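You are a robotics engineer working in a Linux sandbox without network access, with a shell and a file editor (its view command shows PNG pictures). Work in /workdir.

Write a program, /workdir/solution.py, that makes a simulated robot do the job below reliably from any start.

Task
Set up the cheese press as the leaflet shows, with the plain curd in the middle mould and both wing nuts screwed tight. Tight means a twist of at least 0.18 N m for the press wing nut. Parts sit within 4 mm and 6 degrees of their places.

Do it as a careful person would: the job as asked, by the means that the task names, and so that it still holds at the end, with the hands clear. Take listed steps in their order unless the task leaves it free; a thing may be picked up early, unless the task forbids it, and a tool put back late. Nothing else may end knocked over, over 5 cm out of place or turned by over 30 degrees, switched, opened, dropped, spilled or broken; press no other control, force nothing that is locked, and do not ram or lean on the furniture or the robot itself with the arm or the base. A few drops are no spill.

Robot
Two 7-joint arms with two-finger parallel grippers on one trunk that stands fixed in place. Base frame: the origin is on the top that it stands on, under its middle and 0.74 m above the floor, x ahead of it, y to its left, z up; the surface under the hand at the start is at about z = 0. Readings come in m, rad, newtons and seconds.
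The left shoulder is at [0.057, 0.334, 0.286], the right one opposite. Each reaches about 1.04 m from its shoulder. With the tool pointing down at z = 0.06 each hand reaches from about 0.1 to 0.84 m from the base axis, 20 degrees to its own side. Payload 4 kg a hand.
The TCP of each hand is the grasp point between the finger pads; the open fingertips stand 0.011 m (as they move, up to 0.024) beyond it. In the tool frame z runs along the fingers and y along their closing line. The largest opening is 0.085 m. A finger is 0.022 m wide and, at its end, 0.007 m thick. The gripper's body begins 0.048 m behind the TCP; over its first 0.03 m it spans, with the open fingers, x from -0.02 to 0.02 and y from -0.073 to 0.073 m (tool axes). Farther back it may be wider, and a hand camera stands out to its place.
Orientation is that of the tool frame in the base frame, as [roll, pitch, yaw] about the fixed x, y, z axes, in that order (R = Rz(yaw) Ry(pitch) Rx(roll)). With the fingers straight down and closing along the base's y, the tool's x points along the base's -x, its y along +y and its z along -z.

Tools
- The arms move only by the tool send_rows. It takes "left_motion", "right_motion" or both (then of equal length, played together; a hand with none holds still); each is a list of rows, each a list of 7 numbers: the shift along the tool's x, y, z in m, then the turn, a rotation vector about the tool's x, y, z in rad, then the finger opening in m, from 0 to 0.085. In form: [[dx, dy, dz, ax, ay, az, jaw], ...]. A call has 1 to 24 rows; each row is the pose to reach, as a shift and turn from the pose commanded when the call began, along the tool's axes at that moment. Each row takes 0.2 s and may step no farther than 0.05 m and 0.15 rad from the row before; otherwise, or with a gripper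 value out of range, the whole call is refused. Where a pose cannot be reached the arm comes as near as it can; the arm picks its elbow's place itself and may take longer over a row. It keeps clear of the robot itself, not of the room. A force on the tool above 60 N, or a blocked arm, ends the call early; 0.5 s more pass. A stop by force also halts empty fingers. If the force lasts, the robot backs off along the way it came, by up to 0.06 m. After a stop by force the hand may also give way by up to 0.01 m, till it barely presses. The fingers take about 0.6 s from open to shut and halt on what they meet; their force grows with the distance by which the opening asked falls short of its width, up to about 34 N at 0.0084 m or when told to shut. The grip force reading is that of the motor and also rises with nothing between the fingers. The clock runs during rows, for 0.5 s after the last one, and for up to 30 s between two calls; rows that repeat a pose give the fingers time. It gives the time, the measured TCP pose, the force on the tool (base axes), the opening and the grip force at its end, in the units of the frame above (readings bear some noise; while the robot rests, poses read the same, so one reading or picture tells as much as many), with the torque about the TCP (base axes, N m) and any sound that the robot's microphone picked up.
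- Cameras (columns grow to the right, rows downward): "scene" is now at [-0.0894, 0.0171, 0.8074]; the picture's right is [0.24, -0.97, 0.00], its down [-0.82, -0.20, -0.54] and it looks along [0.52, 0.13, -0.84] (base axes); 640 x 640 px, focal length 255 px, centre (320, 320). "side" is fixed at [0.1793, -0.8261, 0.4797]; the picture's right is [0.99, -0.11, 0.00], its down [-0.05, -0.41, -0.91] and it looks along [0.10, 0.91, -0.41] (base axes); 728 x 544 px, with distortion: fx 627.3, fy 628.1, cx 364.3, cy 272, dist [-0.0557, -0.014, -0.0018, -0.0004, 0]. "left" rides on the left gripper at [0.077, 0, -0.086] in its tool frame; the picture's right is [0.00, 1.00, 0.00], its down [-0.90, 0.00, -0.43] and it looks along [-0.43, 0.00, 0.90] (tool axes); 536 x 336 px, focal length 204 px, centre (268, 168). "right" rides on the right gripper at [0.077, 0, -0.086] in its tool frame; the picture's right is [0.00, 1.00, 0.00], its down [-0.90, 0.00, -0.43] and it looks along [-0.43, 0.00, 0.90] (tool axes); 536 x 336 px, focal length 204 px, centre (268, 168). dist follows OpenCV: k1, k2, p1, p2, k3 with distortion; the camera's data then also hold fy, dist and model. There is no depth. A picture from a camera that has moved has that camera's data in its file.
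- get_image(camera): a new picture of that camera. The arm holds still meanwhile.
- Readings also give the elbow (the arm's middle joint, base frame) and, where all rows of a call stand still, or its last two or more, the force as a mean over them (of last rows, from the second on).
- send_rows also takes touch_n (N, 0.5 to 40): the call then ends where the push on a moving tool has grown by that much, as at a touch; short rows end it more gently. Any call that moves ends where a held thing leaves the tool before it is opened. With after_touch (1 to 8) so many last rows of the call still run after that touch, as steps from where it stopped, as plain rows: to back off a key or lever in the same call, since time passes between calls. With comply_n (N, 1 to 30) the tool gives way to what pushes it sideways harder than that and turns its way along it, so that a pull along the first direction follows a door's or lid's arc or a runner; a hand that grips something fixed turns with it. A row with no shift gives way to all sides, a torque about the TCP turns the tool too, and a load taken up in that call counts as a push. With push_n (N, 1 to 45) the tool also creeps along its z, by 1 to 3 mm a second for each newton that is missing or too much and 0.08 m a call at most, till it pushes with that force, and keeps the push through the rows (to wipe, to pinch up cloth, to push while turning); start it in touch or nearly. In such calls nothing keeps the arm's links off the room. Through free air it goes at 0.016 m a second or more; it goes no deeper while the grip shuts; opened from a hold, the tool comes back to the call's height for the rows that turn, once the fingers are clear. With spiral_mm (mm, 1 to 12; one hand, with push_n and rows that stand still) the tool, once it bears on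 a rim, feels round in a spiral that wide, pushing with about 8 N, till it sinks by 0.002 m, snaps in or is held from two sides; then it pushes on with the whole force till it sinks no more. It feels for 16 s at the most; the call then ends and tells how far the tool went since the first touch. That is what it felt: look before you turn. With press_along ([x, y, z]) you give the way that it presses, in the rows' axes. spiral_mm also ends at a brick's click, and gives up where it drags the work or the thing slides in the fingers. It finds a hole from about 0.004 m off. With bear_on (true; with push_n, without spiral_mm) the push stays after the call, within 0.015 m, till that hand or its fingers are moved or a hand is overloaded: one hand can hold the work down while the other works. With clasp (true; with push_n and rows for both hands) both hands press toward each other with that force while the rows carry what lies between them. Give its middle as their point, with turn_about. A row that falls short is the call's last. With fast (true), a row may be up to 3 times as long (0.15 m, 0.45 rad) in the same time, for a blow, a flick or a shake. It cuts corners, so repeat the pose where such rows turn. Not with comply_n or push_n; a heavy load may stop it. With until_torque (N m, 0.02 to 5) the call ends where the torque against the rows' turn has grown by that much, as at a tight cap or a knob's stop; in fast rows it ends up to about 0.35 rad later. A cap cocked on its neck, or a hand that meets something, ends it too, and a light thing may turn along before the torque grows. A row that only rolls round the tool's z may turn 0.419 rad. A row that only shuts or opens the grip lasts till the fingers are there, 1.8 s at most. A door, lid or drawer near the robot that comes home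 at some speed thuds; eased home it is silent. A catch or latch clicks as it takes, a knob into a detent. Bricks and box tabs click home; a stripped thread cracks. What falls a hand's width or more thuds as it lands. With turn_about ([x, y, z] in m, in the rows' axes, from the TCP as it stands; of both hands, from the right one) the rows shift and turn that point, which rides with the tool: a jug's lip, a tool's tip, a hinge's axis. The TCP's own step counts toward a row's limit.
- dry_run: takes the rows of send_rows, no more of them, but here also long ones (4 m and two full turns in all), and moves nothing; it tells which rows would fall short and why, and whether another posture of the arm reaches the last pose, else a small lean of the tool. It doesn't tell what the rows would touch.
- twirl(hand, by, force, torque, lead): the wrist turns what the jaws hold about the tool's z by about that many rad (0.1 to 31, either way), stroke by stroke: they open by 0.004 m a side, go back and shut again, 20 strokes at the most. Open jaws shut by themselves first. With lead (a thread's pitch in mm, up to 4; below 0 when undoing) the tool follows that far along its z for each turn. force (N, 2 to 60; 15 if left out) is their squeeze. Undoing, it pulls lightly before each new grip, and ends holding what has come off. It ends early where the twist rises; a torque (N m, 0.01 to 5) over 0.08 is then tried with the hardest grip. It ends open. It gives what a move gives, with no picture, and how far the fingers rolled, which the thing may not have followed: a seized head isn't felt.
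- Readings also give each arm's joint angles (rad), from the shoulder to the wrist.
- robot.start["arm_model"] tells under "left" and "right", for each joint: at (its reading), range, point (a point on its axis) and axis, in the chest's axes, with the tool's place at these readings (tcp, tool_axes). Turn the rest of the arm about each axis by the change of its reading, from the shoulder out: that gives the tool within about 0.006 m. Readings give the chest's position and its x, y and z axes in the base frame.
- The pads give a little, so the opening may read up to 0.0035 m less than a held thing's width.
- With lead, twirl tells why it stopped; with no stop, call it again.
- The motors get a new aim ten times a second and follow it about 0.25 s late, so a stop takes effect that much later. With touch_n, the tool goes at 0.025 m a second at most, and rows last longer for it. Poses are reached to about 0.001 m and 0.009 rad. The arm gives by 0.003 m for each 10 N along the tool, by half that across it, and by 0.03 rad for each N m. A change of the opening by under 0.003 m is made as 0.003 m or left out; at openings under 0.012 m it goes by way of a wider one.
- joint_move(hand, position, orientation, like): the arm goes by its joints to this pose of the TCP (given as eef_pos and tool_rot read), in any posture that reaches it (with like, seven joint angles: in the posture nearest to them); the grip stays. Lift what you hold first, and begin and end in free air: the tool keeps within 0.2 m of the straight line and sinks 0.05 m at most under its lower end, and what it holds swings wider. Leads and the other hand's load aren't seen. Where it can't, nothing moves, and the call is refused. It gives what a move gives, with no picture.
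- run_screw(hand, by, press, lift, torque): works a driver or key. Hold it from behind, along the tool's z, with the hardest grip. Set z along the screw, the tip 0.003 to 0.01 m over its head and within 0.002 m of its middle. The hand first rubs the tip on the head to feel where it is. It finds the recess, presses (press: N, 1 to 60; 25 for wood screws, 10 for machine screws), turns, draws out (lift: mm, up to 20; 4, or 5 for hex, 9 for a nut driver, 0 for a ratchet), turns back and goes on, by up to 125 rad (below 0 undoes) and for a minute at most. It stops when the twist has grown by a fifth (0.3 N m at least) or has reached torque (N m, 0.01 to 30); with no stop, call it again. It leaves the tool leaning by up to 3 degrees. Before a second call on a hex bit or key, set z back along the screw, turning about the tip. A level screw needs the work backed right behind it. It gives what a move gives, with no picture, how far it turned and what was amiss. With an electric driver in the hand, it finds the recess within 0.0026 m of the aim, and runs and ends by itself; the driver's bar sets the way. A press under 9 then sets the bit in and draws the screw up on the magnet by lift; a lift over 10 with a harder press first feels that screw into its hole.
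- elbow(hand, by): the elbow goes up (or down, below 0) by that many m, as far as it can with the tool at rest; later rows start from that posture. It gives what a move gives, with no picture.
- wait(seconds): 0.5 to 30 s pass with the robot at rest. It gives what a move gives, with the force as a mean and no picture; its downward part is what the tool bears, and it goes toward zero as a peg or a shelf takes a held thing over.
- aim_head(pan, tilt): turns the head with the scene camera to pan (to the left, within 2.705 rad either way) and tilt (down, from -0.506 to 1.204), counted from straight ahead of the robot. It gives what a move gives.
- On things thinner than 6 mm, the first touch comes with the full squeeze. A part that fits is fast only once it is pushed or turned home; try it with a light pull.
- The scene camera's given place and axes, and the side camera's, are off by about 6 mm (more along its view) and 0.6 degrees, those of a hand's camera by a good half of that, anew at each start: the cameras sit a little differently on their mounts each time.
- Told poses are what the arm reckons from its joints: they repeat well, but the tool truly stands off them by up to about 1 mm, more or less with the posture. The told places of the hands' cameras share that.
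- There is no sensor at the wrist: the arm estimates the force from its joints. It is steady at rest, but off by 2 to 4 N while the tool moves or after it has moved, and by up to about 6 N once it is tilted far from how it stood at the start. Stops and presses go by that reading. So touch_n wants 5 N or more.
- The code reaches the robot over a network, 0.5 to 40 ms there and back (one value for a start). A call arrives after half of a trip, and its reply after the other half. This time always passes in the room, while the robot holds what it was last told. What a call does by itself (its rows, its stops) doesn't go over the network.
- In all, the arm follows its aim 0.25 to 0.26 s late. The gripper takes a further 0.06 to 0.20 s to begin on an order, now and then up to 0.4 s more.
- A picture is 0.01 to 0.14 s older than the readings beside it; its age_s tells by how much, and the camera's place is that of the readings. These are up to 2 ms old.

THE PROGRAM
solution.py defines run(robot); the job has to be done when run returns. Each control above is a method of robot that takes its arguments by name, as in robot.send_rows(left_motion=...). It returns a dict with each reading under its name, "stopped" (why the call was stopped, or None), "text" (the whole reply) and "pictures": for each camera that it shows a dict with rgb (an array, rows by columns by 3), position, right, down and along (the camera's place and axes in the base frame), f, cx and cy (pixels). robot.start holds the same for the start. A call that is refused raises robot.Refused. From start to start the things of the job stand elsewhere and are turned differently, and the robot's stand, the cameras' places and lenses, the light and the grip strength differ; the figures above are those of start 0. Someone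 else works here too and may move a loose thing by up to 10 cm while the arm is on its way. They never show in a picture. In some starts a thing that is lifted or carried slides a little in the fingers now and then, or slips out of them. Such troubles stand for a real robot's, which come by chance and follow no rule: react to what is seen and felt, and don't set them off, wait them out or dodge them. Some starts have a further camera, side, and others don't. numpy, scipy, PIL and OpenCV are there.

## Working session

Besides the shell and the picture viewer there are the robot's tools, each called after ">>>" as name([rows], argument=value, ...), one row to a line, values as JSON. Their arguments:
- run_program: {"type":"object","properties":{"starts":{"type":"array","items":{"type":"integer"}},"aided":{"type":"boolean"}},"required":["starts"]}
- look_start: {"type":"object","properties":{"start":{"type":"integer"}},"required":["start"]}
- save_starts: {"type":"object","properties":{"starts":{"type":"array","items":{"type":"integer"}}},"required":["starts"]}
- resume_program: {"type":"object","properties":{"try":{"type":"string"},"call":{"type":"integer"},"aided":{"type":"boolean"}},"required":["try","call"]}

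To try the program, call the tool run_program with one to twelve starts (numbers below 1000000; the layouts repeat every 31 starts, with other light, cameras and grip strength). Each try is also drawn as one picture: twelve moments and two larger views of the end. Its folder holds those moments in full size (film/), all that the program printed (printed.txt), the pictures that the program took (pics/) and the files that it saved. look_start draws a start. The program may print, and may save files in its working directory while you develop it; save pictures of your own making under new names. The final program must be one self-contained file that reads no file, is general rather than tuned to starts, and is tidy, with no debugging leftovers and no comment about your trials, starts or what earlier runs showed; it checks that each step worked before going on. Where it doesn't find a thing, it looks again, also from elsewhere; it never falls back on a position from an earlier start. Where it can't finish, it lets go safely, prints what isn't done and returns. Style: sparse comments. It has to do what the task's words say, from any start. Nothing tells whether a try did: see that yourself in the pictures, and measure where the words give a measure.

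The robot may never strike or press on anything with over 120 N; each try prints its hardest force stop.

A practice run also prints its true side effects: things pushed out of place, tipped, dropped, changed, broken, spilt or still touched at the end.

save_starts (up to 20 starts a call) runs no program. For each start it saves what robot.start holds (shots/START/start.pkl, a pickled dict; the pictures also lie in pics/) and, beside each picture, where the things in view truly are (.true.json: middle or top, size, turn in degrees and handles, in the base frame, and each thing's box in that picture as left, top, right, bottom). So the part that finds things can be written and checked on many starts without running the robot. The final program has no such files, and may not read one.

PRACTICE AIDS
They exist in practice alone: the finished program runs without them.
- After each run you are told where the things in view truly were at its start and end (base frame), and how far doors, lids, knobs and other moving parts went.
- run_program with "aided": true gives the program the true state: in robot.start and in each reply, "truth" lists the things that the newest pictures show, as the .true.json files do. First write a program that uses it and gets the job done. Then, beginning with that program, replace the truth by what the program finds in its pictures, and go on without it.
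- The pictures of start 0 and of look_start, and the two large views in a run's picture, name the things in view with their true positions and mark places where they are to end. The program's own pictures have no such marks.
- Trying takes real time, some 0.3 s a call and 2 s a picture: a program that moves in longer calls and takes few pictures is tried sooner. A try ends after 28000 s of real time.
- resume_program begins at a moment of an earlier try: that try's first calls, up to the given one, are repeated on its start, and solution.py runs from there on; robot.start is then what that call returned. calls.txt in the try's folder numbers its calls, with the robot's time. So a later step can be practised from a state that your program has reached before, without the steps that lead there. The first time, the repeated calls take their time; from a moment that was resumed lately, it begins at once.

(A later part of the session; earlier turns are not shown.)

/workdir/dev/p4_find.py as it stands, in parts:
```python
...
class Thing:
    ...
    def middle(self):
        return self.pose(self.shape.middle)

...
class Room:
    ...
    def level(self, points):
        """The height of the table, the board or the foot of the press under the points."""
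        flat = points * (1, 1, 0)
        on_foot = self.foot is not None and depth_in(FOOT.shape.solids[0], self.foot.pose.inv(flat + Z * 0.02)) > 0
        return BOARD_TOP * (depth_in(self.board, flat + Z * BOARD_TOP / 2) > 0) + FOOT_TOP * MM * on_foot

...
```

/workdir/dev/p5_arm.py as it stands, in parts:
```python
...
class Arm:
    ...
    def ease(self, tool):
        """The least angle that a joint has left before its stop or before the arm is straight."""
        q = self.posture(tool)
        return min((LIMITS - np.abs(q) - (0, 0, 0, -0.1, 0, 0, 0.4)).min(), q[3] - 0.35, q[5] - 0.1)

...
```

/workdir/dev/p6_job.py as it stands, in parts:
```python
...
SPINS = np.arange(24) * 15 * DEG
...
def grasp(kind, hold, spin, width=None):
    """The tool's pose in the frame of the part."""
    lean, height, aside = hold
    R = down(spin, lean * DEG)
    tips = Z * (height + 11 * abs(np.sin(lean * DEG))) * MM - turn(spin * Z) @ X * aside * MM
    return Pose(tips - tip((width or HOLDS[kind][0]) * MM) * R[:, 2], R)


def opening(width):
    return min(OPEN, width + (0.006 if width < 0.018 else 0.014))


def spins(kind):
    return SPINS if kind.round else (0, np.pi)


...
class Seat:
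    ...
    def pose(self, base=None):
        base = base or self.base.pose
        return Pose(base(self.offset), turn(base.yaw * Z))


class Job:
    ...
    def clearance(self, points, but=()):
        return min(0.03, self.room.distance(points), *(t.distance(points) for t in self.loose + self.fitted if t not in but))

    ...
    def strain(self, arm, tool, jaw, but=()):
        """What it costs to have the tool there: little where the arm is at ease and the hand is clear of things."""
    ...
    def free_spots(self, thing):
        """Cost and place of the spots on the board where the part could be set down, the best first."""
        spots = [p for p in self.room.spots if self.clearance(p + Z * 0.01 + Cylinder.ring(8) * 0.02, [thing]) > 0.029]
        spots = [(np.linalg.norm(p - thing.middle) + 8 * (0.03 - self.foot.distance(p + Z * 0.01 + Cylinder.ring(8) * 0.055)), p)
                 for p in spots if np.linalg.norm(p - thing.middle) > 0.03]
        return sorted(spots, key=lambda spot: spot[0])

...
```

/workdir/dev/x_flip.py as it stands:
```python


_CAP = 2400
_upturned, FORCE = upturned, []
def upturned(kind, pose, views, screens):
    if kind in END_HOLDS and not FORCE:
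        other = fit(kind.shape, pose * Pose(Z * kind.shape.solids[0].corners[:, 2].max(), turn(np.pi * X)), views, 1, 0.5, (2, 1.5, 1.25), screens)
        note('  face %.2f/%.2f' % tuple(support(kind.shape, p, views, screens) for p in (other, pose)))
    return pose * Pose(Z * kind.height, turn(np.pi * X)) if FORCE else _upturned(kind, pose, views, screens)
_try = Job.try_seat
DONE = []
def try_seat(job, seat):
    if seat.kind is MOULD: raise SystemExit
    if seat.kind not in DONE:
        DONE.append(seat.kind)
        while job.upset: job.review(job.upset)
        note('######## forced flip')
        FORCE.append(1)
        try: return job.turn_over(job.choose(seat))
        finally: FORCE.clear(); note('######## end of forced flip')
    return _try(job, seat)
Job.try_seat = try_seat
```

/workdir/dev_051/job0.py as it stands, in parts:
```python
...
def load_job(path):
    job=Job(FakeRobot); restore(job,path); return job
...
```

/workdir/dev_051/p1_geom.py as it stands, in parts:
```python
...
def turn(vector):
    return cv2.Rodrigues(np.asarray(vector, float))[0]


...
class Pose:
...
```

```bash
cd /workdir; sed -n 780,1089p dev/p6_job.py
```

```text
        screens = [[(t.shape, t.pose) for t in self.fitted if t is not base] + [(arm.held.shape, v.tool * arm.grip)] for v in views]
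        if not seat.on_rod:
            shifts = lattice(7, 0.7)
            merits = sum(scores(shape, base.pose, [v], shifts, 0, s, most=200) for v, s in zip(views, screens))
            note('  coarse', shifts[merits.argmax()] / MM, '%.2f' % (merits.max() / merits[np.linalg.norm(shifts, axis=1) < 1.6 * MM].max()))  #D
            if merits.max() > 1.08 * merits[np.linalg.norm(shifts, axis=1) < 1.6 * MM].max():
                base.pose = base.pose + shifts[merits.argmax()]

        def moved(x):
            return nudge(base.pose, np.r_[x[:3], 0, 0, x[3]], seat.offset)
        x = solve(lambda x: [(v, shape, v.pose.inv * moved(x), s, True) for v, s in zip(views, screens)],
                  (MM, MM, 0.5 * MM, (0.1 if seat.kind.long else 0.001) * DEG), (3, 2, 1.5, 1.25))
        note('  seat', x[:3] / MM, '%.2f' % (x[3] / DEG), 'support', np.array([support(shape, moved(x), [v], s) for v, s in zip(views, screens)]))  #D
        for v in views: snap('seat ' + seat.kind.name, [v], [(arm.held.shape, v.tool * arm.grip), (shape, moved(x))])  #D
        if max((support(shape, moved(x), [v], s) for v, s in zip(views[:-1], screens)), default=1) < 0.3:
            raise Trouble(f'the {base.kind.name} is not where it was')
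        if base.kind is MOULD and base.misses < 2 and np.linalg.norm((moved(x).p - base.seat.pose().p)[:2]) > 4.5 * MM:
            base.misses += 1
            raise Trouble('a mould is off its boss')
        return seat.pose(moved(x))

    def line_up(self, arm, seat, spun, bumped):
        """Looks at the seat and the held part from beside and over it; returns the part's goal."""
        kind, grip, views, since = seat.kind, arm.grip, [], 0
        planned = grip
        hover = seat.pose() * spun * grip.inv + Z * (seat.depth + 0.012)
        away = unit(-hover.R[:, 0] * (1, 1, 0)) * (0.055 if kind.long else 0.048)
        asides = [hover + turn(a * DEG * Z) @ away + Z * 0.006 for a in ((80, -80) if kind.long else (30, -30, 70, -70, 100, -100))]
        asides = [p for p in asides if arm.ease(p) > 0 and self.clearance(self.outline(arm, p), [arm.held]) > 0.006]
        for pose in asides[:2] + [hover]:
            self.travel(arm, pose + Z * max(0, (pose * planned).p[2] - (pose * arm.grip).p[2]))
            views.append(arm.look())
            if self.measure_grip(arm, grip, views[since:], bumped and len(views) == 1):
                grip, since = arm.grip, len(views) - 1
        return self.sight(arm, seat, views) * spun

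    def enter(self, arm, seat, tool, lowest, attempt):
        """Lowers the held part into the seat's mouth; returns whether it went in."""
        marks = arm.grip(np.array([[s * ROD_X * MM * seat.kind.long, 0, 0] for s in (1, -1)]))
        arm.settle(tool + Z * (seat.depth + 0.003), marks, 0.35 * MM)
        if seat.kind is NUT:
            return self.start_thread(arm, tool + Z * seat.depth)
        inside = tool + Z * max(lowest, seat.depth - 0.008)
        for _ in range(2):
            touched = arm.feel(inside, 0.006, 6)
            note('  enter', touched, (arm.tool.p - tool.p) / MM, 'depth %.1f release %.1f' % (seat.depth / MM, lowest / MM), arm.force)  #D
            if not touched or arm.tool.p[2] - inside.p[2] < 2.5 * MM:
                return True
            if arm.tool.p[2] - tool.p[2] < seat.depth + MM:
                break
        snap('enter ' + seat.kind.name, [arm.look()], [(seat.kind.shape, arm.tool * arm.grip)])  #D
        if attempt > (0 if seat.on_rod else 1) and seat.kind not in CURDS:
            arm.send([arm.aim] * 3, push_n=8, spiral_mm=2.5, press_along=(arm.aim.R.T @ -Z).tolist())
            note('  spiral', (arm.tool.p - tool.p) / MM)  #D
        return arm.tool.p[2] - inside.p[2] < 2.5 * MM

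    def lower(self, arm, seat, tool, lowest):
        """Slides the part down to the height lowest over its seat; returns whether it got there."""
        tool = tool + (arm.aim.p - tool.p) * (1, 1, 0) * (np.linalg.norm((arm.aim.p - tool.p)[:2]) > 1.2 * MM)
        if seat.kind in CURDS:  # it takes no push, and the mould guides it from here
            arm.feel(tool + Z * lowest, 0.006, 5)
            note('  down', (arm.tool.p - tool.p) / MM, arm.force)  #D
            return True
        step, near = THREAD_END * MM - seat.offset[2], max(lowest, 0.004)
        if seat.on_rod and step > 0 and not arm.feel(tool + Z * (step + 0.003), 0.025, 10):
            arm.wriggle(arm.aim, 0.007, MM)
        for k in range(4):
            if arm.tool.p[2] - tool.p[2] > near + 0.002:
                arm.feel(tool + Z * near, 0.025, 10)
            height = arm.tool.p[2] - tool.p[2]
            if height > near + 0.002:
                note('  caught', height / MM, arm.force)  #D
                arm.wriggle(tool + Z * (height + MM), 0.006, (1 + 0.3 * k) * MM)
        if lowest + 0.0015 < arm.tool.p[2] - tool.p[2] < near + 0.003:
            arm.feel(tool + Z * (lowest or -0.003), 0.008, 6)
        note('  down', (arm.tool.p - tool.p) / MM, arm.force)  #D
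        return arm.tool.p[2] - tool.p[2] < near + 0.003

    def put(self, arm, seat, spin):
        thing = arm.held
        for attempt in range(3):
            goal = self.line_up(arm, seat, Pose(R=turn(spin * Z)), attempt > 0)
            tool = goal * arm.grip.inv
            lowest = self.release_height(tool, arm.width + 0.008)
            if self.enter(arm, seat, tool, lowest, attempt) and (seat.kind is NUT or self.lower(arm, seat, tool, lowest)):
                thing.pose = Pose((arm.tool * arm.grip).p, turn((arm.tool * arm.grip).yaw * Z)) if seat.kind is NUT else goal
                self.let_go(arm)
                return thing
            if seat.on_rod:
                self.draw_out(arm)
            else:
                arm.go(arm.aim + Z * 0.012, step=0.005)
            if not arm.grips():
                raise Slip(f'the {seat.kind.name} has stayed behind')
        raise Trouble(f'the {seat.kind.name} does not go in')

    def press_down(self, arm, seat, place):
        """Pushes a spring or a washer that hangs on its rod down with the fingertips."""
        tool = min((upright_tool(place, seat.pose().p[2] + seat.kind.height, yaw, 0.012) for yaw in SPINS), key=lambda p: -arm.ease(p))
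        self.travel(arm, tool + Z * (seat.depth + 0.012), 0.012)
        arm.settle(tool + Z * (seat.depth + 0.008), np.zeros((1, 3)), 0.5 * MM)
        if arm.feel(tool, 0.01, 8) and arm.tool.p[2] > tool.p[2] + 0.003:
            arm.wriggle(arm.aim, 0.003, 1.2 * MM)
            arm.feel(tool, 0.01, 8)
        note('  pressed', (arm.tool.p - tool.p) / MM)  #D
        arm.rise(seat.depth + 0.01)

    def check_seated(self, arm, seat, thing, presses=2):
        """Looks whether the part sits at its pose, and counts it as fitted if so."""
        goal, kind, tool = thing.pose, thing.kind, arm.aim
        arm.rise(0.02)
        views = self.look_closely(arm, tool, max(goal.p[2] + kind.height, seat.pose().p[2] + seat.depth), False)
        screens = [(t.shape, t.pose) for t in self.fitted]
        play = 2 if seat.on_rod else 5
        shifts = np.vstack([lattice(play, 1) + Z * z for z in np.arange(0, MM if kind in CURDS else seat.depth + 0.004, 2 * MM)])
        merits = scores(thing.shape, goal, views, shifts, 0, screens, most=200) * np.where(shifts[:, 2] > 0, 1, 1.1)
        merits /= 1 + np.sum(shifts[:, :2] ** 2, 1) / 0.02 ** 2
        pose = fit(thing.shape, goal + shifts[merits.argmax()], views, 1, (1, 1, 0.7), (2, 1.5, 1.25), screens)
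        thing.score, off = judge(kind, pose, views, screens), pose.p - goal.p
        note('  placed', off / MM, 'yaw %.2f tilt %.1f' % (wrap(pose.yaw - goal.yaw) / DEG, pose.tilt / DEG), 'judge %.2f' % thing.score)  #D
        snap('placed ' + kind.name, views, [(thing.shape, pose)])  #D
        pose = upturned(kind, pose, views, screens) or pose
        if thing.score > 0.3 and (kind in CURDS or np.all(np.abs(off) / MM < (play + 1.5, play + 1.5, 3.5)) and pose.tilt < 5 * DEG):
            yaw = self.foot.pose.yaw + wrap(pose.yaw - self.foot.pose.yaw, np.pi) * kind.long
            thing.pose = Pose(np.r_[(goal if kind in CURDS else pose).p[:2], seat.pose().p[2]], turn(yaw * Z))
            return
        if kind in (SPRING, WASHER) and presses:
            self.press_down(arm, seat, goal.p)
            return self.check_seated(arm, seat, thing, presses - 1)
        thing.pose = pose if thing.score > 0.3 else goal
        self.lose(arm, thing)
        raise Trouble(f'the {kind.name} does not sit right')

    def recover(self, arm, at_once):
        """Puts back what the hand still holds, or at once down onto whatever is under it, and lifts the hand off the work."""
        if arm.held and (at_once or not arm.grips()):
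            thing, lowest = arm.held, (arm.tool * arm.grip)(arm.held.shape.corners)[:, 2].min()
            with contextlib.suppress(Trouble):
                if arm.grips():
                    arm.blocked(arm.aim + Z * -lowest)
            thing.pose = arm.tool * arm.grip
            self.lose(arm, thing)
            self.let_go(arm)
        if arm.held:
            if self.over_press((arm.tool * arm.grip).p):
                self.draw_out(arm)
            if arm.wound_up:
                self.park(arm)
            self.failed.append((arm, arm.taken_at))
            self.set_down(arm, arm.taken_at)
        elif arm.tool(pad(arm.jaw, 1).corners)[:, 2].min() < 0.2:
            if arm.grips():
                self.let_go(arm)
            arm.rise(0.04)

    def try_seat(self, seat):
        """One try at filling the seat; returns the part that now sits there, if any."""
        while self.upset:
            self.review(self.upset)
        thing = self.choose(seat)
        if thing.kind is not seat.kind:
            thing.kind, thing.shape, thing.pose = seat.kind, seat.kind.shape, Pose(thing.middle - seat.kind.shape.middle)
        if thing.kind in END_HOLDS and thing.pose.tilt > FALLEN and thing.misses % 3 < 2:
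            return self.turn_over(thing)
        cost, arm, tools, spin = self.plan(thing, seat) if thing.pose.tilt < FALLEN else (np.inf,) * 4
        if cost > 28 or thing.misses % (2 if thing.kind is NUT else 3) == (1 if thing.kind is NUT else 2):
            return self.shift(thing)
        self.pick(arm, thing, thing.pose.inv * tools[0])
        self.upset = arm
        try:
            thing = self.put(arm, seat, spin)
        except Slip:
            thing, part = arm.held, arm.tool * arm.grip
            if np.linalg.norm((part.p - seat.pose().p)[:2]) > 0.015:
                raise
            thing.pose, arm.held = Pose(seat.pose().p + Z * 0.007, turn(part.yaw * Z)) if seat.kind is NUT else seat.pose(), None
            arm.set_jaw(HOLDS[seat.kind][0] * MM + 0.011)
        if seat.kind is not NUT:
            self.check_seated(arm, seat, thing)
        elif self.find_nut(arm, thing, arm.aim):
            self.turners.append(arm)
        else:
            self.lose(arm, thing)
            raise Trouble('the wing nut is not on its rod')
        self.upset = None
        return thing

    def insist(self, step, what, tries=24):
        for _ in range(tries):
            try:
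                result = step()
                if result:
                    return result
            except (Trouble, ValueError) as trouble:
                if isinstance(trouble, ValueError): note(traceback.format_exc())  #D
                note('  TROUBLE', trouble, [(a.width, a.squeeze) for a in self.arms])  #D
                for arm in self.arms:
                    for at_once in (False, False, False, True):
                        with contextlib.suppress(Trouble):
                            self.recover(arm, at_once)
                            break
                if self.searches > 4:
                    break
        raise Trouble(what)

    # ------------------------------------------------------------ the wing nuts

    def start_thread(self, arm, tool):
        """Turns the held nut on the rod's end; returns whether a light pull shows that the thread has it."""
        arm.feel(tool + Z * -0.005, 0.005, 5)
        note('  on rod', (arm.tool.p - tool.p) / MM, 'tool tilt %.1f nut tilt %.1f' % (180 - arm.tool.tilt / DEG, (arm.tool * arm.grip).tilt / DEG))  #D
        arm.roll(np.clip(2.2 - arm.side * arm.joints[6], 0.2, 3.05), 0.14, (arm.aim * arm.grip).p, push_n=5)
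        note('  turned', (arm.tool.p - tool.p) / MM, arm.force, arm.joints[6], arm.width)  #D
        return arm.held_down()

    def find_nut(self, arm, nut, tool):
        """Measures a nut on its rod from above the tool pose; returns whether it is there."""
        if arm.tool.p[2] < 0.21:
            arm.rise(0.025)
        views, screens = self.look_closely(arm, tool, nut.pose.p[2] + NUT.height), self.screens(nut)
        poses = [Pose(nut.pose.p, turn((nut.pose.yaw + a * DEG) * Z)) for a in range(-84, 90, 6)]
        shifts = np.vstack([lattice(2, 1) + Z * z * MM for z in (-3, -1.5, 0, 1.5, 3)])
        pose = fit(NUT.shape, search(NUT.shape, poses, views, shifts, 1, screens)[0][1], views, 1, (0.1, 0.1, 4), screens=screens)
        note('  nut', (pose.p - nut.pose.p) / MM, 'z %.1f' % ((pose.p[2] - self.foot.pose.p[2]) / MM), 'yaw %.0f' % (wrap(pose.yaw - nut.pose.yaw) / DEG), 'judge %.2f' % judge(NUT, pose, views, screens))  #D
        snap('nut', views, [(NUT.shape, pose)])  #D
        seen = judge(NUT, pose, views, screens) > 0.2
        if seen:
            nut.pose = Pose((pose.p + nut.pose.p) / 2, turn(pose.yaw * Z))
        return seen

    def screw(self, nut, arm, until=None):
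        """Turns a nut by its hub, half a turn at a stroke, down to the height until or else till it is tight."""
        while self.upset:
            self.review(self.upset)
        tips, self.upset = self.foot.pose.p[2] + (NUT_SEAT + 2.5) * MM, arm

        def tool_at(yaw):
            return upright_tool(nut.pose.p, tips, yaw, 0.015)

        def room_to_turn(yaw):
            return np.pi / 2 - arm.side * arm.posture(tool_at(yaw))[6]
        yaw = min((nut.pose.yaw, nut.pose.yaw + np.pi), key=lambda a: abs(room_to_turn(a) - 2.7))
        if not self.find_nut(arm, nut, tool_at(yaw)):
            raise Trouble('a wing nut is not where it was')
        yaw += wrap(nut.pose.yaw - yaw, np.pi)
        arm.go(tool_at(yaw) + Z * 0.03, 0.05)
        if arm.blocked(tool_at(yaw)):
            raise Trouble('the fingers met something beside a wing nut')
        free, turned, tight = arm.twist(), 0.0, False
        while not tight and turned < 22 * np.pi and not (until and nut.pose.p[2] < until):
            if room_to_turn(yaw) < 1:
                arm.roll(-np.pi, 0.4)
                yaw += np.pi
            arm.go(tool_at(yaw))
            arm.set_jaw(0.004)
            if arm.squeeze < 5:
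                raise Trouble('a wing nut is not between the fingers')
            angle, tight = arm.stroke(np.clip(room_to_turn(yaw), 1, 4.2), free)
            yaw, turned = yaw - angle, turned + angle
            nut.pose = Pose(nut.pose.p - Z * PITCH * angle / (2 * np.pi), turn(yaw * Z))
            note('    stroke', tight, '%.2f total %.1f w %.1f' % (angle, turned / np.pi, arm.width / MM), (arm.tool.p - tool_at(yaw).p) / MM, arm.force, 'q7 %.2f' % arm.joints[6])  #D
            arm.set_jaw(0.05)
        arm.rise(0.045)
        if not tight and not until:
            raise Trouble('a wing nut does not get tight')
        self.upset = None
        return turned + 1e-3

    def tighten(self):
        """Runs the first nut down to its washer, so that the bars stay level, then tightens the two by turns till neither gives."""
        pairs = list(zip(self.fitted[-2:], self.turners))
        washer = self.foot.pose.p[2] + (NUT_SEAT + 1.2) * MM
        self.insist(lambda: self.screw(*pairs[0], until=washer), 'the wing nuts are not screwed down', 8)
        for k in range(1, 9):
            if self.insist(lambda: self.screw(*pairs[k % 2]), 'the wing nuts are not tight', 8) < 0.9 and k > 2:
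                break
        if any(nut.pose.p[2] > washer + 1.5 * MM for nut, _ in pairs):
            raise Trouble('a wing nut binds above its washer')

    def assemble(self):
        for kind, base, *place in STEPS[len(self.fitted) - 1:]:
            seat = Seat(kind, self.fitted[base], *place)
            note('==', kind.name, seat.offset / MM)  #D
            if kind is WOOD_BAR:  # it is going to cover the moulds
                self.upset = self.arms[0]
            thing = self.insist(lambda: self.try_seat(seat), f'the {kind.name} and the parts after it are not in place')
            thing.seat, thing.misses, thing.drags, self.regrips, self.searches = seat, 0, 0, 0, 0
            self.loose.remove(thing)
            self.fitted.append(thing)
            checkpoint(self)  #D
        note('== tighten')  #D
        self.tighten()

    def withdraw(self):
        for arm in self.arms:
            try:
                if np.linalg.norm(arm.tool.p - arm.home.p) > 0.05:
                    self.cross(arm, arm.home, None)
            except Trouble as trouble:
                print(f'The {arm.name} hand is not withdrawn:', trouble)


def run(robot):
    job = Job(robot)
    try:
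        job.begin()
        job.assemble()
    except Trouble as trouble:
        print('Not finished:', trouble)
    job.withdraw()
```

```bash
cd /workdir; cat /tmp/w/t_turn.py; echo ----; cat /tmp/w/t_turn2.py; echo; grep -n "END_HOLDS\|^HOLDS\|^SHIFT_HOLDS\|^PAN\|^PLATE" -A3 dev/p3_parts.py | head -80; grep -n "def upturned" -B1 -A14 dev/p4_find.py
```

```text
from dev.job0 import *
for d in sorted(glob.glob('/workdir/runs/051_*')):
  S=sorted(int(f[5:-4]) for f in os.listdir(d) if f.startswith('state'))
  for st,kind in ((S[0],PAN),(S[1],PLATE)):
    job=load_job(os.path.basename(d)+'/state%d.pkl'%st); job.feasible=lambda *a:True
    t=[t for t in job.loose if t.kind is kind][0]
    t.pose=Pose(np.r_[t.pose.p[:2],0.008],turn(t.pose.yaw*Z))*Pose(Z*kind.height,turn(np.pi*X))
    if '3054' in d and kind is PLATE: t.pose.p[:]=(0.275,0.01,0.031)
    t0=time.time(); cost,arm,(tool,last),up,over,place=job.plan_turn_over(t)
    print(d[-4:],kind.name[:5],'%.1f'%cost,'%.1fs'%(time.time()-t0),end=' ')
    if arm:
        print(arm.name,t.middle[:2],place.p[:2],'yaw %.0f'%(place.yaw/DEG),len(over),[(round(180-p.tilt/DEG),round(float(arm.ease(p)),2)) for p in (up[0],up[-1],over[0],over[-1])],up[0].R[:,2],over[-1].R[:,2],end='')
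    print()
----
from dev.job0 import *
job=load_job('051_start3055/state82.pkl'); kind=PLATE
t=[t for t in job.loose if t.kind is kind][0]
flip=Pose(Z*kind.height,turn(np.pi*X)); t.pose=t.pose*flip
print(t.middle, t.pose(t.shape.corners)[:,2].min())
width,hold=END_HOLDS[kind]
body=np.vstack([kind.shape.corners, kind.shape.core])
print([(p.round(2).tolist(), round(job.clearance(Pose(p,turn(job.foot.pose.yaw*Z))(body*(1.15,1,1)),[t]),3)) for _,p in job.free_spots(t)])
for arm in job.arms:
  for spin in (0,np.pi):
    held_at=flip*grasp(kind,hold,spin,width); end=np.sign(held_at.p[0])*0.1*X; level=t.pose*flip; tool=t.pose*held_at
    for a in (0,30,60,90):
        p=tool.turned(level.R@np.cross(unit(end),Z)*a*DEG,level(-end))
        pts=p(gripper_points(0.066))
        print(arm.name,spin,a,p.p,p.R[:,2],'ease %.2f'%arm.ease(p),'low %.1f'%(pts[:,2].min()/MM),'clr %.3f'%job.clearance(pts,[t]),'%.1f'%job.strain(arm,p,0.0665,[t]),arm.posture(p)[[1,3,4,5,6]])

51:PAN = Kind('whey pan', 1, Shape([slab(210, 62, 0, 11, (0.3, 0.3, 1))]
52-                                + [box(s * 105, s * 143, -15, 15, 0, 8, (0.3, 0.3, 1)) for s in (1, -1)],
53-                                [slab(205, 57, 4, 11, (0.2, 0, 0.3))] + rod_holes(5, 8)), STEEL)
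54:PLATE = Kind('draining plate', 1, Shape([slab(200, 52.5, 0, 12, (0.3, 0.3, 1))]
55-                                        + [Cylinder(21.5, 12, 16, s * BOSS_X, weights=(0.5, 0, 0.5)) for s in (1, 0, -1)]),
56-             (-0.24, 0.52, 0.06))
57-MOULD = Kind('mould', 3, ring(26, 22.75, 43.1, (0.5, 1, 1), 2), (0.18, 0.09, 0.54), ON_SIDE)
--
76:HOLDS = {PAN: (62, [(25, 1.2, 15), (15, 1.2, 24)]),
77-         PLATE: (52.5, [(0, 6, 0), (15, 4.5, 0), (-15, 4.5, 0), (0, 6, 28), (15, 4.5, 28)]),
78-         MOULD: (52, [(15, 20, 0), (0, 22, 0), (-20, 20, 0), (30, 20, 0)]),
79-         FOLLOWER: (20, [(15, 15, 0), (0, 16, 0), (-20, 15, 0), (30, 15, 0)]),
--
83:HOLDS.update({curd: (42, [(0, 13, 0), (15, 11, 0), (-15, 11, 0), (30, 9, 0)]) for curd in CURDS})
84:HOLDS.update({kind: (width, [(lean, z, aside) for z in (low, 1.2) for lean, aside in ((15, 24), (30, 8), (0, 36))])
85-              for kind, width, low in ((WOOD_BAR, 30, -3), (RED_BAR, 24, -5))})
86-
87-# For parts that are only moved or stood up: the width between the pads, the height of the grip and its places along the part.
88:SHIFT_HOLDS = {kind: (HOLDS[kind][0], kind.height / 2, [0]) for kind in HOLDS}
89:SHIFT_HOLDS.update({PAN: (62, 5.5, [0, 40, -40]), PLATE: (52.5, 8, [0, 35, -35, 70, -70]), RED_BAR: (24, 4, [0, 40, -40]),
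90-                    WOOD_BAR: (30, 7, [0, 45, -45, 90, -90]), FOLLOWER: (44, 6, [0]), SPRING: (16.5, 16, [0]),
91-                    NUT: (3.5, 14.5, [18.5, -18.5])})
92-WING_TIPS = (39, 14, [0])
--
95:END_HOLDS = {PAN: (30, 127), PLATE: (52.5, 82)}
183-
184:def upturned(kind, pose, views, screens):
185-    """The pose upside down, if it is the plain underside of the pan or the plate that shows."""
186-    if kind in END_HOLDS:
187-        other = pose * Pose(Z * kind.shape.solids[0].corners[:, 2].max(), turn(np.pi * X))
188-        other = fit(kind.shape, other, views, 1, 0.5, (2, 1.5, 1.25), screens)
189-        a, b = (support(kind.shape, p, views, screens) for p in (pose, other))
190-        if b > max(0.7, (1.38 if kind is PLATE else 1.1) * a):
191-            return other
192-    return None
193-
194-
195-def merit(thing, views, screens, room):
196-    """Ranks rival readings of one place by how well they match and by how much they explain."""
197-    kind, shape, pose = thing.kind, thing.shape, thing.pose
198-    if kind not in SMALL_STEEL:
```

```bash
cd /workdir; cat dev/p5_arm.py
```

```text
# ---------------------------------------------------------------- the arms

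SHOULDER, UPPER_ARM, FOREARM, WRIST = np.array([0.06, 0.33, 0.2858]), 0.4208, 0.3143, 0.3095
LIMITS = np.array([3.054, 2.2, 3.054, 2.53, 3.054, 2.04, 3.054])
TIGHT = 0.3


def down(yaw, lean=0.0):
    """Fingers down. At yaw 0 the camera is on the robot's side; a lean brings it over the fingertips."""
    return turn(yaw * Z) @ turn(lean * Y) @ np.diag([-1.0, 1, -1])


def between(a, b, shares, laps=0):
    """Poses on the straight way from a to b, with whole extra laps about the upright."""
    q = Rotation.from_matrix(b.R @ a.R.T).as_quat()
    twist = wrap(2 * np.arctan2(q[2], q[3])) + 2 * np.pi * laps
    swing = turn_of(turn(-twist * Z) @ b.R @ a.R.T)
    return [Pose(a.p + t * (b.p - a.p), turn(t * twist * Z) @ turn(t * swing) @ a.R) for t in shares]


class Arm:
    def __init__(self, robot, name):
        self.robot, self.name, self.side = robot, name, 1 if name == 'left' else -1
        self.shoulder = SHOULDER * (1, self.side, 1)
        self.home = Pose((0.33, 0.56 * self.side, 0.34), down(80 * DEG * self.side))
        self.mount, self.white, self.jaw, self.aim = CAMERA, np.zeros(3), OPEN, Pose()
        self.held = self.grip = self.taken_at = None
        self.read(robot.start)

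    def read(self, reply):
        def value(key):
            return np.array(reply[f'{self.name}_{key}'], float)
        self.tool = Pose(value('eef_pos'), Rotation.from_euler('xyz', value('tool_rot')).as_matrix())
        self.force, self.torque, self.joints = value('force'), value('ft_torque'), value('joint angles')
        self.width, self.squeeze, self.elbow = float(value('grip_width')), float(value('finger_force')), value('elbow')
        # The arm rests within half a step of what it was told, so the aim is kept unless the reading rules it out.
        off, twist = self.aim.p - self.tool.p, turn_of(self.aim.R @ self.tool.R.T)
        known = np.linalg.norm(off) < 2.5 * MM and np.linalg.norm(twist) < DEG
        self.aim = self.tool.turned(known * twist.clip(-0.3 * DEG, 0.3 * DEG)) + known * off.clip(-0.55 * MM, 0.55 * MM)
        return reply.get('stopped')

    def posture(self, tool, swivel=0.3):
        """Joint angles for a tool pose, with the elbow up and a little outward."""
        v = tool(-WRIST * Z) - self.shoulder
        span, u = np.linalg.norm(v).clip(0.15, UPPER_ARM + FOREARM - 1e-4), unit(v)
        up = turn(-self.side * swivel * u) @ unit(Z - u[2] * u)
        along = (UPPER_ARM ** 2 - FOREARM ** 2 + span ** 2) / (2 * span * UPPER_ARM)
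        upper, hinge = along * u + np.sqrt(1 - along ** 2) * up, np.cross(up, u)
        frame = np.stack([np.cross(hinge, upper), hinge, upper], 1)
        bend = np.arccos((span ** 2 - UPPER_ARM ** 2 - FOREARM ** 2) / (2 * UPPER_ARM * FOREARM))
        wrist = (frame @ turn(bend * Y)).T @ tool.R @ np.diag([-1.0, -1, 1])
        first, last = (Rotation.from_matrix(m).as_euler('ZYZ') for m in (frame, wrist))
        return np.r_[first, bend, last] * (-self.side, 1, self.side, 1, self.side, 1, self.side)

    def ease(self, tool):
        """The least angle that a joint has left before its stop or before the arm is straight."""
        q = self.posture(tool)
        return min((LIMITS - np.abs(q) - (0, 0, 0, -0.1, 0, 0, 0.4)).min(), q[3] - 0.35, q[5] - 0.1)

    def laps(self, a, b, roll):
        """The way round from a to b that keeps the last joint, now at roll, within its range."""
        def worst(laps):
            q = np.unwrap([self.posture(p)[6] for p in between(a, b, np.linspace(0, 1, 9), laps)])
            return abs(q[-1] + 2 * np.pi * np.round((roll - q[0]) / (2 * np.pi)))
        return min((0, 1, -1), key=worst)

    def way(self, a, b, step, turn_step, laps=0, gentle=False):
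        fine = between(a, b, (0, 0.1), laps)
        size = max(np.linalg.norm(b.p - a.p) / step, 10 * np.linalg.norm(turn_of(fine[1].R @ fine[0].R.T)) / turn_step)
        if not gentle or size < 1:
            count = max(1, int(np.ceil(size)))
            return between(a, b, np.arange(1, count + 1) / count, laps)
        steps = np.r_[0.3, 0.65, np.ones(max(0, int(np.ceil(size - 1.9)))), 0.65, 0.3]
        return between(a, b, np.cumsum(steps) / steps.sum(), laps)

    def rows(self, poses, start, jaw):
        return {f'{self.name}_motion': [[*(start.inv * p).p.tolist(), *turn_of(start.R.T @ p.R).tolist(), float(jaw)] for p in poses]}

    def send(self, poses, jaw=None, again=4, **options):
        """Returns whether a touch or a twist that was asked for ended the call."""
        self.jaw = self.jaw if jaw is None else float(np.clip(jaw, 0, OPEN))
        try:
            reply = self.robot.send_rows(**self.rows(poses, self.aim, self.jaw), **options)
        except self.robot.Refused as refusal:
            raise Trouble(refusal)
        self.aim = poses[-1]
        stopped = self.read(reply)
        if stopped and 'asked' not in stopped: note('   stop', stopped[:150], self.force, self.torque)  #D
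        if stopped and 'left the tool' in stopped:
            if self.held and not self.grips():
                raise Slip(stopped)
            if again:  # a light touch that ends can pass for a slip
                done = np.argmin([np.linalg.norm(p.p - self.tool.p) + 0.1 * np.linalg.norm(p.R - self.tool.R) for p in poses])
                return self.send(poses[done:], jaw, again - 1, **options)
        if stopped and not (options and 'asked' in stopped or 'spiral_mm' in options and 'sank' in stopped):
            raise Trouble(stopped)
        if not stopped and (np.linalg.norm(self.tool.p - poses[-1].p) > 0.012 or np.linalg.norm(self.tool.R - poses[-1].R) > 0.1):
            note('   short', (self.tool.p - poses[-1].p) / MM, turn_of(self.tool.R @ poses[-1].R.T) / DEG, poses[-1].p, self.joints)  #D
            raise Short(f'the {self.name} hand fell short')
        return bool(stopped)

    def follow(self, poses, jaw=None, **options):
        return any(self.send(poses[k:k + 22], jaw, **options) for k in range(0, len(poses), 22))

    def go(self, target, jaw=None, step=0.045, laps=0):
        self.follow(self.way(self.aim, target, step, 0.14, laps, True), jaw)

    def rise(self, height):
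        """Goes up; where the robot itself or the arm's length is in the way, by a step toward the middle of the table."""
        top = self.aim.p[2] + height
        for _ in range(2):
            with contextlib.suppress(Short):
                return self.go(self.aim + Z * (top - self.aim.p[2]))
            self.feel(self.aim + 0.045 * unit((0.42 * X - self.aim.p) * (1, 0.5, 0)))
        self.go(self.aim + Z * (top - self.aim.p[2]))

    def roll(self, angle, step, about=None, **options):
        """Turns clockwise, seen from above."""
        angles = np.linspace(0, angle, int(np.ceil(abs(angle) / step)) + 1)[1:]
        return self.follow([self.aim * Pose(R=turn(a * Z)) if about is None else self.aim.turned(-a * Z, about) for a in angles], **options)

    def stroke(self, left, free):
        """Turns a wing nut clockwise; returns how far, and whether it got tight.

        The twist reads differently after each move, so the nut must also stand fast several times running,
        unless its wings pry the fingers open, which takes more than the twist that is needed."""
        total, stalls, wary, twist, pried = 0.0, 0, 0, 0.0, max(self.width, 0.0152) + 1.2 * MM
        while left > 0.05 or stalls:
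            before, asked = self.tool, 0.06 if stalls else min(left, 0.14) if wary > 0 else left
            stopped = self.roll(asked, 0.14, until_torque=TIGHT if wary > 0 else TIGHT - 0.05)
            angle = asked / 2 - wrap(self.tool.yaw - before.yaw + asked / 2)
            total, left, wary = total + angle, left - max(angle, 0.02), 5 if stopped else wary - 1
            stalls = stalls + 1 if stopped and angle < 0.035 else 0
            twist = max(twist, self.twist() - free) if stalls else 0.0
            if stopped or wary > 0: note('      roll', stopped, '%.2f twist %.2f w %.1f' % (angle, twist, self.width / MM))  #D
            if self.width > pried or stalls >= (4 if twist > TIGHT else 9):
                return total, True
        return total, False

    def settle(self, target, points, within):
        """Comes at the target anew from above until the points (tool frame) stand right, seen from above."""
        self.go(target)
        for k in range(14):
            if np.linalg.norm((self.tool(points) - target(points))[:, :2], axis=1).max() < within * (1 + k / 10):
                break
            away = turn(k * 2.4 * Z) @ (2.5 * MM, 0, 2 * MM)
            self.send([target.turned(10 * away * (1, 1, (-1) ** k)) + away, target])
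        note('   settle', k, (self.tool(points) - target(points)).ravel() / MM)  #D

    def feel(self, target, speed=0.02, force=7):
        """Moves until it touches something; returns whether it did."""
        return self.follow(self.way(self.aim, target, speed * 0.2, 0.03), touch_n=force)

    def blocked(self, target, speed=0.02):
        """Like feel, but the touch has to show twice, since setting off can pass for one."""
        return self.feel(target, speed) and self.feel(target, speed)

    def held_down(self):
        """Whether what the fingers grip stands up to a light pull."""
        start = self.tool
        if self.feel(start + Z * 0.008, 0.005, 7) and self.force[2] > -4:
            self.feel(self.aim + Z * 0.005, 0.005, 6)
        note('  pulled', (self.tool.p - start.p) / MM, self.force)  #D
        return self.tool.p[2] < start.p[2] + 0.0018

    def wriggle(self, start, depth, radius, force=12):
        """Goes down from the start in small circles, so that an edge can't stay caught on a step."""
        self.follow([start + radius * (k < 20) * turn(k * np.pi / 3 * Z)[:, 0] + -depth * k / 20 * Z for k in range(21)], touch_n=force)

    def set_jaw(self, jaw):
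        self.send([self.aim], jaw)

    def grasp_softly(self, width):
        """Closes on soft food just far enough to bear it; returns whether it does."""
        for short in (3, 3.8, 4.6, 5.4, 6.4):
            self.set_jaw(width - short * MM)
            if self.steady(lambda: self.squeeze, 5) > 1.1:
                return self.width < width + 2 * MM
            self.set_jaw(width + 0.008)
        return False

    def reaches(self, stops):
        poses, roll = [self.aim], self.joints[6]
        for stop in stops:
            poses += self.way(poses[-1], stop, 0.25, 0.9, self.laps(poses[-1], stop, roll))
            roll = self.posture(stop)[6]
        try:
            reply = self.robot.dry_run(**self.rows(poses[1:25], self.aim, self.jaw))
        except self.robot.Refused:
            note('  dry refused')  #D
            return False
        if reply.get(f'{self.name} hand would fall short'): note('  dry', reply['text'][:260])  #D
        return not reply.get(f'{self.name} hand would fall short')

    @property
    def wound_up(self):
        wrist = unit(self.tool(-WRIST * Z) - self.shoulder)
        outward = self.side * unit(np.cross(Z, wrist)) @ (self.elbow - self.shoulder)
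        return self.joints[1] < 0 or self.joints[5] < 0 or outward < -0.08 or abs(self.joints[0]) > 2.2

    def unwind(self, tool):
        """Goes by its joints to the usual posture; only high above the work."""
        try:
            self.read(self.robot.joint_move(hand=self.name, position=tool.p.tolist(), like=self.posture(tool).tolist(),
                                            orientation=Rotation.from_matrix(tool.R).as_euler('xyz').tolist()))
        except self.robot.Refused:
            self.go(tool, laps=self.laps(self.tool, tool, self.joints[6]))

    def steady(self, reading, count):
        values = []
        for _ in range(count):
            self.read(self.robot.wait(seconds=0.5))
            values.append(reading())
        note('     steady', np.array(values))  #D
        return np.median(values)

    def twist(self):
        """The torque that resists a clockwise turn."""
        return self.steady(lambda: self.torque[2], 3)

    def grips(self):
        return self.width > 1.5 * MM and (self.squeeze > 1 or self.steady(lambda: self.squeeze, 4) > 0.3)

    def look(self):
        self.read(self.robot.wait(seconds=0.5))
        picture = self.robot.get_image(camera=self.name)['pictures'][self.name]
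        picture['n'] = count_picture()  #D
        return View(picture, self.tool, min(self.width, OPEN), self.mount, self.white)
```

```bash
cd /workdir; cat > /tmp/w/t_turn3.py <<'E'
from dev.job0 import *
d=sorted(glob.glob('/workdir/runs/051_*'))[0]
S=sorted(int(f[5:-4]) for f in os.listdir(d) if f.startswith('state'))
job=load_job(os.path.basename(d)+'/state%d.pkl'%S[0]); kind=PAN; self=job
thing=[t for t in job.loose if t.kind is kind][0]
thing.pose=Pose(np.r_[thing.pose.p[:2],0.008],turn(thing.pose.yaw*Z))*Pose(Z*kind.height,turn(np.pi*X))
print(thing.middle, thing.pose.yaw/DEG, job.foot.pose.p, job.room.back, kind.shape.size)
width,reach=END_HOLDS[kind]
flip, jaw, body = Pose(Z * kind.height, turn(np.pi * X)), opening(width * MM), np.vstack([kind.shape.corners, kind.shape.core])
places = [Pose(spot, turn((self.foot.pose.yaw + yaw) * Z)) for _, spot in self.free_spots(thing) for yaw in SPINS[::2]]
print(len(places))
places = [(200 * (0.03 - self.clearance(p(body * (1.15, 1, 1)), [thing])), p) for p in places if self.room.level(p(body)).all()]
print(len(places), sorted([round(c,1) for c,_ in places])[:10])
for arm, spin, lean in itertools.product(self.arms, spins(kind), (55, 45, 35, -35)):
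    held_at = flip * grasp(kind, (lean, 1, -np.sign(lean) * reach), spin, width)
    up = arc(thing.pose * flip, thing.pose * held_at, kind, range(0, 91, 5))
    print(arm.name, round(spin), lean, [round(float(self.strain(arm, tool, jaw, [thing])),1) for tool in up[::6]], [round(float(arm.ease(t)),2) for t in up[::6]], up[-1].p)
E
./py /tmp/w/t_turn3.py
```

```text
[0.49 0.27 0.01] 89.84399064982541 [0.38 0.   0.01] 0.5380000305175782 [0.29 0.06 0.01]
0
0 []
left 0 55 [3.2, 0.9, 0.9, inf] [0.17, 0.74, 0.72, 0.13] [0.49 0.11 0.3 ]
left 0 45 [2.2, 0.9, 0.9, inf] [0.25, 0.9, 0.63, -0.0] [0.49 0.11 0.29]
left 0 35 [1.0, 0.9, 1.0, inf] [0.38, 0.88, 0.52, -0.12] [0.49 0.11 0.29]
left 0 -35 [1.1, 0.9, 0.9, 2.8] [0.68, 0.95, 0.83, 0.33] [0.49 0.44 0.29]
left 3 55 [inf, 4.0, 0.9, 1.5] [-0.09, 0.14, 0.8, 0.48] [0.49 0.44 0.3 ]
left 3 45 [inf, 2.3, 0.9, 2.2] [-0.09, 0.24, 0.83, 0.41] [0.49 0.44 0.29]
left 3 35 [inf, 0.9, 0.9, 2.8] [-0.08, 0.38, 0.83, 0.33] [0.49 0.44 0.29]
left 3 -35 [1.0, 0.9, 1.1, inf] [0.83, 0.88, 0.33, -0.12] [0.49 0.11 0.29]
right 0 55 [inf, inf, inf, 1.2] [-0.32, -0.32, -0.32, 0.58] [0.49 0.11 0.3 ]
right 0 45 [inf, inf, inf, 1.2] [-0.32, -0.32, 0.03, 0.67] [0.49 0.11 0.29]
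right 0 35 [inf, inf, 4.0, 1.2] [-0.32, -0.32, 0.21, 0.62] [0.49 0.11 0.29]
right 0 -35 [2.4, 5.2, inf, inf] [0.27, 0.12, -0.32, -0.51] [0.49 0.44 0.29]
right 3 55 [inf, 1.4, inf, inf] [-0.05, 0.73, -0.32, -0.32] [0.49 0.44 0.3 ]
right 3 45 [2.1, 1.4, inf, inf] [0.32, 0.69, -0.32, -0.41] [0.49 0.44 0.29]
right 3 35 [2.4, 3.1, inf, inf] [0.27, 0.42, -0.32, -0.51] [0.49 0.44 0.29]
right 3 -35 [inf, inf, 3.2, 1.2] [-0.32, -0.32, 0.46, 0.62] [0.49 0.11 0.29]
```

```bash
cd /workdir; cat > /tmp/w/e1.py <<'E'
from dev.ed import ed
ed('p6_job.py','''        places = [Pose(spot, turn((self.foot.pose.yaw + yaw) * Z)) for _, spot in self.free_spots(thing) for yaw in SPINS[::2]]
        places = [(200 * (0.03 - self.clearance(p(body * (1.15, 1, 1)), [thing])), p) for p in places if self.room.level(p(body)).all()]
''','''        spots = [spot for _, spot in self.free_spots(thing)] + [np.r_[thing.middle[:2], BOARD_TOP]]
        places = [Pose(spot, turn((self.foot.pose.yaw + yaw) * Z)) for spot in spots for yaw in SPINS[::2]]
        places = [(200 * (0.03 - self.clearance(p(body * (1.15, 1, 1)), [thing])), p) for p in places if self.room.level(p(body)).all()]
''')
E
./py /tmp/w/e1.py; ./py /tmp/w/t_turn.py | cut -c1-150; grep -n "class Room" -A62 dev/p4_find.py
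```

```text
3044 whey  13.4 0.4s left [0.49 0.27] [0.49 0.27] yaw -90 10 [(35, 0.68), (55, 0.33), (55, 0.63), (100, 0.05)] [ 0.    0.57 -0.82] [ 0.   -0.98  0.17]
3044 drain 9.1 1.3s left [0.4  0.29] [0.47 0.3 ] yaw 90 10 [(45, 0.12), (45, 0.35), (45, 0.76), (90, 0.39)] [-0.   -0.71 -0.71] [ 0. -1.  0.]
3045 whey  inf 0.3s 
3045 drain 9.1 2.6s left [0.4  0.29] [0.47 0.3 ] yaw 90 10 [(45, 0.12), (45, 0.35), (45, 0.76), (90, 0.39)] [-0.   -0.71 -0.71] [-0. -1.  0.]
3046 whey  13.2 0.3s left [0.5  0.27] [0.5  0.27] yaw -90 10 [(35, 0.68), (55, 0.33), (55, 0.63), (100, 0.05)] [ 0.    0.57 -0.82] [ 0.   -0.98  0.17]
3046 drain 9.0 1.4s left [0.41 0.29] [0.48 0.3 ] yaw 90 10 [(45, 0.12), (45, 0.35), (45, 0.77), (90, 0.39)] [-0.   -0.71 -0.71] [ 0. -1.  0.]
3047 whey  13.5 0.5s left [0.49 0.27] [0.49 0.27] yaw -90 10 [(35, 0.68), (55, 0.33), (55, 0.63), (100, 0.05)] [ 0.    0.57 -0.82] [ 0.   -0.98  0.17]
3047 drain 9.0 1.7s left [0.41 0.29] [0.47 0.3 ] yaw 90 10 [(45, 0.12), (45, 0.35), (45, 0.76), (90, 0.39)] [-0.   -0.71 -0.71] [ 0. -1.  0.]
3048 whey  13.6 0.4s left [0.49 0.26] [0.49 0.26] yaw -90 5 [(35, 0.68), (55, 0.33), (55, 0.64), (75, 0.24)] [ 0.02  0.57 -0.82] [ 0.   -0.97 -0.26]
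3048 drain 9.1 1.4s left [0.41 0.29] [0.47 0.3 ] yaw 90 10 [(45, 0.12), (45, 0.35), (45, 0.76), (90, 0.39)] [ 0.   -0.71 -0.71] [ 0. -1. -0.]
3049 whey  13.4 0.5s left [0.49 0.28] [0.49 0.28] yaw -90 10 [(35, 0.68), (55, 0.33), (55, 0.63), (100, 0.05)] [ 0.    0.57 -0.82] [ 0.   -0.98  0.17]
3049 drain 9.1 1.8s left [0.4  0.29] [0.47 0.3 ] yaw 90 10 [(45, 0.12), (45, 0.35), (45, 0.76), (90, 0.39)] [-0.   -0.71 -0.71] [ 0. -1.  0.]
3050 whey  14.0 0.4s left [0.44 0.27] [0.44 0.27] yaw -90 5 [(35, 0.74), (55, 0.36), (55, 0.57), (75, 0.18)] [ 0.    0.57 -0.82] [-0.   -0.97 -0.26]
3050 drain 9.7 0.9s left [0.35 0.29] [0.42 0.3 ] yaw 90 10 [(45, 0.05), (45, 0.38), (45, 0.61), (90, 0.44)] [-0.   -0.71 -0.71] [-0. -1.  0.]
3051 whey  13.3 0.4s left [0.49 0.28] [0.49 0.28] yaw -90 10 [(35, 0.68), (55, 0.33), (55, 0.63), (100, 0.05)] [-0.    0.57 -0.82] [ 0.   -0.98  0.17]
3051 drain 8.8 2.4s left [0.4  0.36] [0.38 0.3 ] yaw 90 10 [(45, 0.12), (45, 0.4), (45, 0.49), (90, 0.49)] [ 0.07 -0.7  -0.71] [ 0. -1.  0.]
3052 whey  13.4 0.4s left [0.49 0.28] [0.49 0.28] yaw -90 10 [(35, 0.68), (55, 0.33), (55, 0.63), (100, 0.06)] [-0.    0.57 -0.82] [-0.   -0.98  0.17]
3052 drain 9.1 1.3s left [0.4  0.29] [0.47 0.3 ] yaw 90 10 [(45, 0.12), (45, 0.35), (45, 0.76), (90, 0.39)] [-0.   -0.71 -0.71] [-0. -1.  0.]
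3053 whey  13.3 0.5s left [0.5  0.33] [0.5  0.33] yaw 90 10 [(55, 0.19), (35, 0.2), (35, 0.88), (80, 0.33)] [ 0.   -0.82 -0.57] [ 0.   -0.98 -0.17]
3053 drain 9.9 1.9s left [0.41 0.34] [0.41 0.34] yaw 90 10 [(45, 0.13), (45, 0.42), (45, 0.59), (90, 0.37)] [ 0.   -0.71 -0.71] [ 0. -1.  0.]
3054 whey  inf 0.3s 
3054 drain 15.4 0.5s left [0.28 0.01] [0.47 0.3 ] yaw -90 7 [(35, 0.46), (55, 0.02), (55, 0.36), (85, 0.02)] [ 0.    0.57 -0.82] [-0.   -1.   -0.09]
3055 whey  12.8 0.5s left [0.49 0.37] [0.49 0.37] yaw 90 7 [(55, 0.2), (35, 0.27), (35, 0.81), (65, 0.44)] [ 0.   -0.82 -0.57] [ 0.   -0.91 -0.42]
3055 drain 10.1 1.9s left [0.4  0.39] [0.4  0.39] yaw 90 7 [(35, 0.24), (55, 0.36), (55, 0.68), (85, 0.39)] [ 0.   -0.57 -0.82] [ 0.   -1.   -0.09]
80:class Room:
81-    """What stays as it is: the table, the board, the leaflet behind it, the cloth and the robot's own stands."""
82-
83-    def __init__(self, views):
84-        green = chart(views, [likeness(v.tint, np.zeros(3)) for v in views], BOARD_TOP) > 0.3
85-        green = cv2.morphologyEx(green.astype(np.uint8), cv2.MORPH_OPEN, np.ones((5, 5)))
86-        _, labels, stats, _ = cv2.connectedComponentsWithStats(green)
87-        large = np.flatnonzero(stats[1:, cv2.CC_STAT_AREA] > 1500) + 1
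88-        if not len(large):
89-            raise Trouble('the board is not in sight')
90-        outline = cv2.boxPoints(cv2.minAreaRect(cv2.findNonZero(np.isin(labels, large).astype(np.uint8))))
91-        outline = np.c_[outline[:, ::-1] * CELL + CORNER, np.zeros(4)]
92-        self.board, self.back = Prism(outline / MM, Z * BOARD_TOP / MM), np.sort(outline[:, 0])[2:].mean()
93-        middle = outline[:, 1].mean() / MM
94-        self.leaflet = Prism([(self.back / MM + x, middle - 230, z) for x, z in ((8, 0), (200, 0), (200, 280), (140, 280))], Y * 460)
95-        self.foot, self.stands = None, [Cylinder(50, 0, 300), Cylinder(48, 0, 300, 60, 330), Cylinder(48, 0, 300, 60, -330)]
96-        red = chart(views, [v.tint[..., 0] - v.tint[..., 2].clip(-9, 0) * 0.1 + v.tint[..., 1].clip(-9, 0) > 0.6 for v in views], 0.02) > 0.5
97-        cloth = cv2.morphologyEx(red.astype(np.uint8), cv2.MORPH_CLOSE, np.ones((5, 5)))
98-        cloth = cv2.morphologyEx(cloth, cv2.MORPH_OPEN, cv2.getStructuringElement(cv2.MORPH_ELLIPSE, (25, 25)))
99-        self.off_cloth = (cv2.distanceTransform(1 - cloth, cv2.DIST_L2, 3).clip(0, 99) - cv2.distanceTransform(cloth, cv2.DIST_L2, 3)) * CELL
100-        bare = cv2.fillConvexPoly(np.ones_like(cloth), cells_of(outline), 0)
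101-        self.open = ((self.off_cloth > 0.008) & (cv2.distanceTransform(bare, cv2.DIST_L2, 3) * CELL < 0.21)).astype(np.uint8)
102-        (j0, i0), (j1, _) = cells_of(np.array([[self.back / MM - 4, middle + y] for y in (-240, 240)]) * MM)
103-        self.open[i0:, j0:j1] = 0
104-        self.spots = [np.array([self.back - x, middle * MM + y, BOARD_TOP]) for x in (0.065, 0.11, 0.155) for y in np.arange(-7, 8) * 0.05]
105-        for stand in self.stands:
106-            cv2.circle(self.open, cells_of(stand.axis).tolist(), int((stand.r + 0.008) / CELL), 0, -1)
107-
108-    def level(self, points):
109-        """The height of the table, the board or the foot of the press under the points."""
110-        flat = points * (1, 1, 0)
111-        on_foot = self.foot is not None and depth_in(FOOT.shape.solids[0], self.foot.pose.inv(flat + Z * 0.02)) > 0
112-        return BOARD_TOP * (depth_in(self.board, flat + Z * BOARD_TOP / 2) > 0) + FOOT_TOP * MM * on_foot
113-
114-    def buries(self, points):
115-        return np.mean(self.level(points) - points[:, 2] > 4 * MM) > 0.12
116-
117-    def distance(self, points):
118-        cloth = np.maximum(lookup(self.off_cloth, points) + 0.4 * (points[:, 2] - 0.03).clip(0), points[:, 2] - 0.11)
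119-        low = points[points[:, 2] < BOARD_TOP - MM, :2]
120-        beside = (low @ self.board.normals[:4, :2].T - self.board.offsets[:4]).max(1).min(initial=1)
121-        return min(cloth.min(), beside, *(-depth_in(body, points).max() for body in [self.leaflet] + self.stands))
122-
123-
124-def seeds(kind, views, others, room):
125-    """Places and yaws where the pictures' colours hint at a part of this kind."""
126-    small_steel = kind in SMALL_STEEL
127-    images = [v.glitter if small_steel else likeness(v.tint, kind.tint) for v in views]
128-    hints = chart(views, images, BOARD_TOP + min(kind.height * (0.5 if small_steel else 1), 0.043 if kind.round else 0.024))
129-    for other in others:
130-        corners = other.pose(other.shape.corners)
131-        hull = cv2.convexHull(cells_of(corners))
132-        cv2.polylines(cv2.fillConvexPoly(hints, hull, 0), [hull], True, 0, 5)
133-    hints *= room.open
134-    yaws = np.arange(0, 180, 4) * DEG if kind.long else [0.0]
135-    maps = np.stack([cv2.filter2D(hints, -1, footprint(WASHER.shape if small_steel else kind.shape, a)) for a in yaws])
136-    best, found = cv2.GaussianBlur(maps.max(0), (0, 0), 1), []
137-    while len(found) < (8 if small_steel else kind.count + 2 + 2 * kind.round) and best.max() > 0.015:
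138-        i, j = np.unravel_index(best.argmax(), best.shape)
139-        found.append((np.r_[CORNER + CELL * np.array([i, j]), 0], yaws[maps[:, i, j].argmax()]))
140-        cv2.circle(best, (int(j), int(i)), int(0.5 * max(kind.shape.size[0], 0.035) / CELL), 0, -1)
141-    return found
142-
```

```bash
cd /workdir; ./mk dev/x_dev.py dev/x_flip.py
```

```text
2210 solution.py
```

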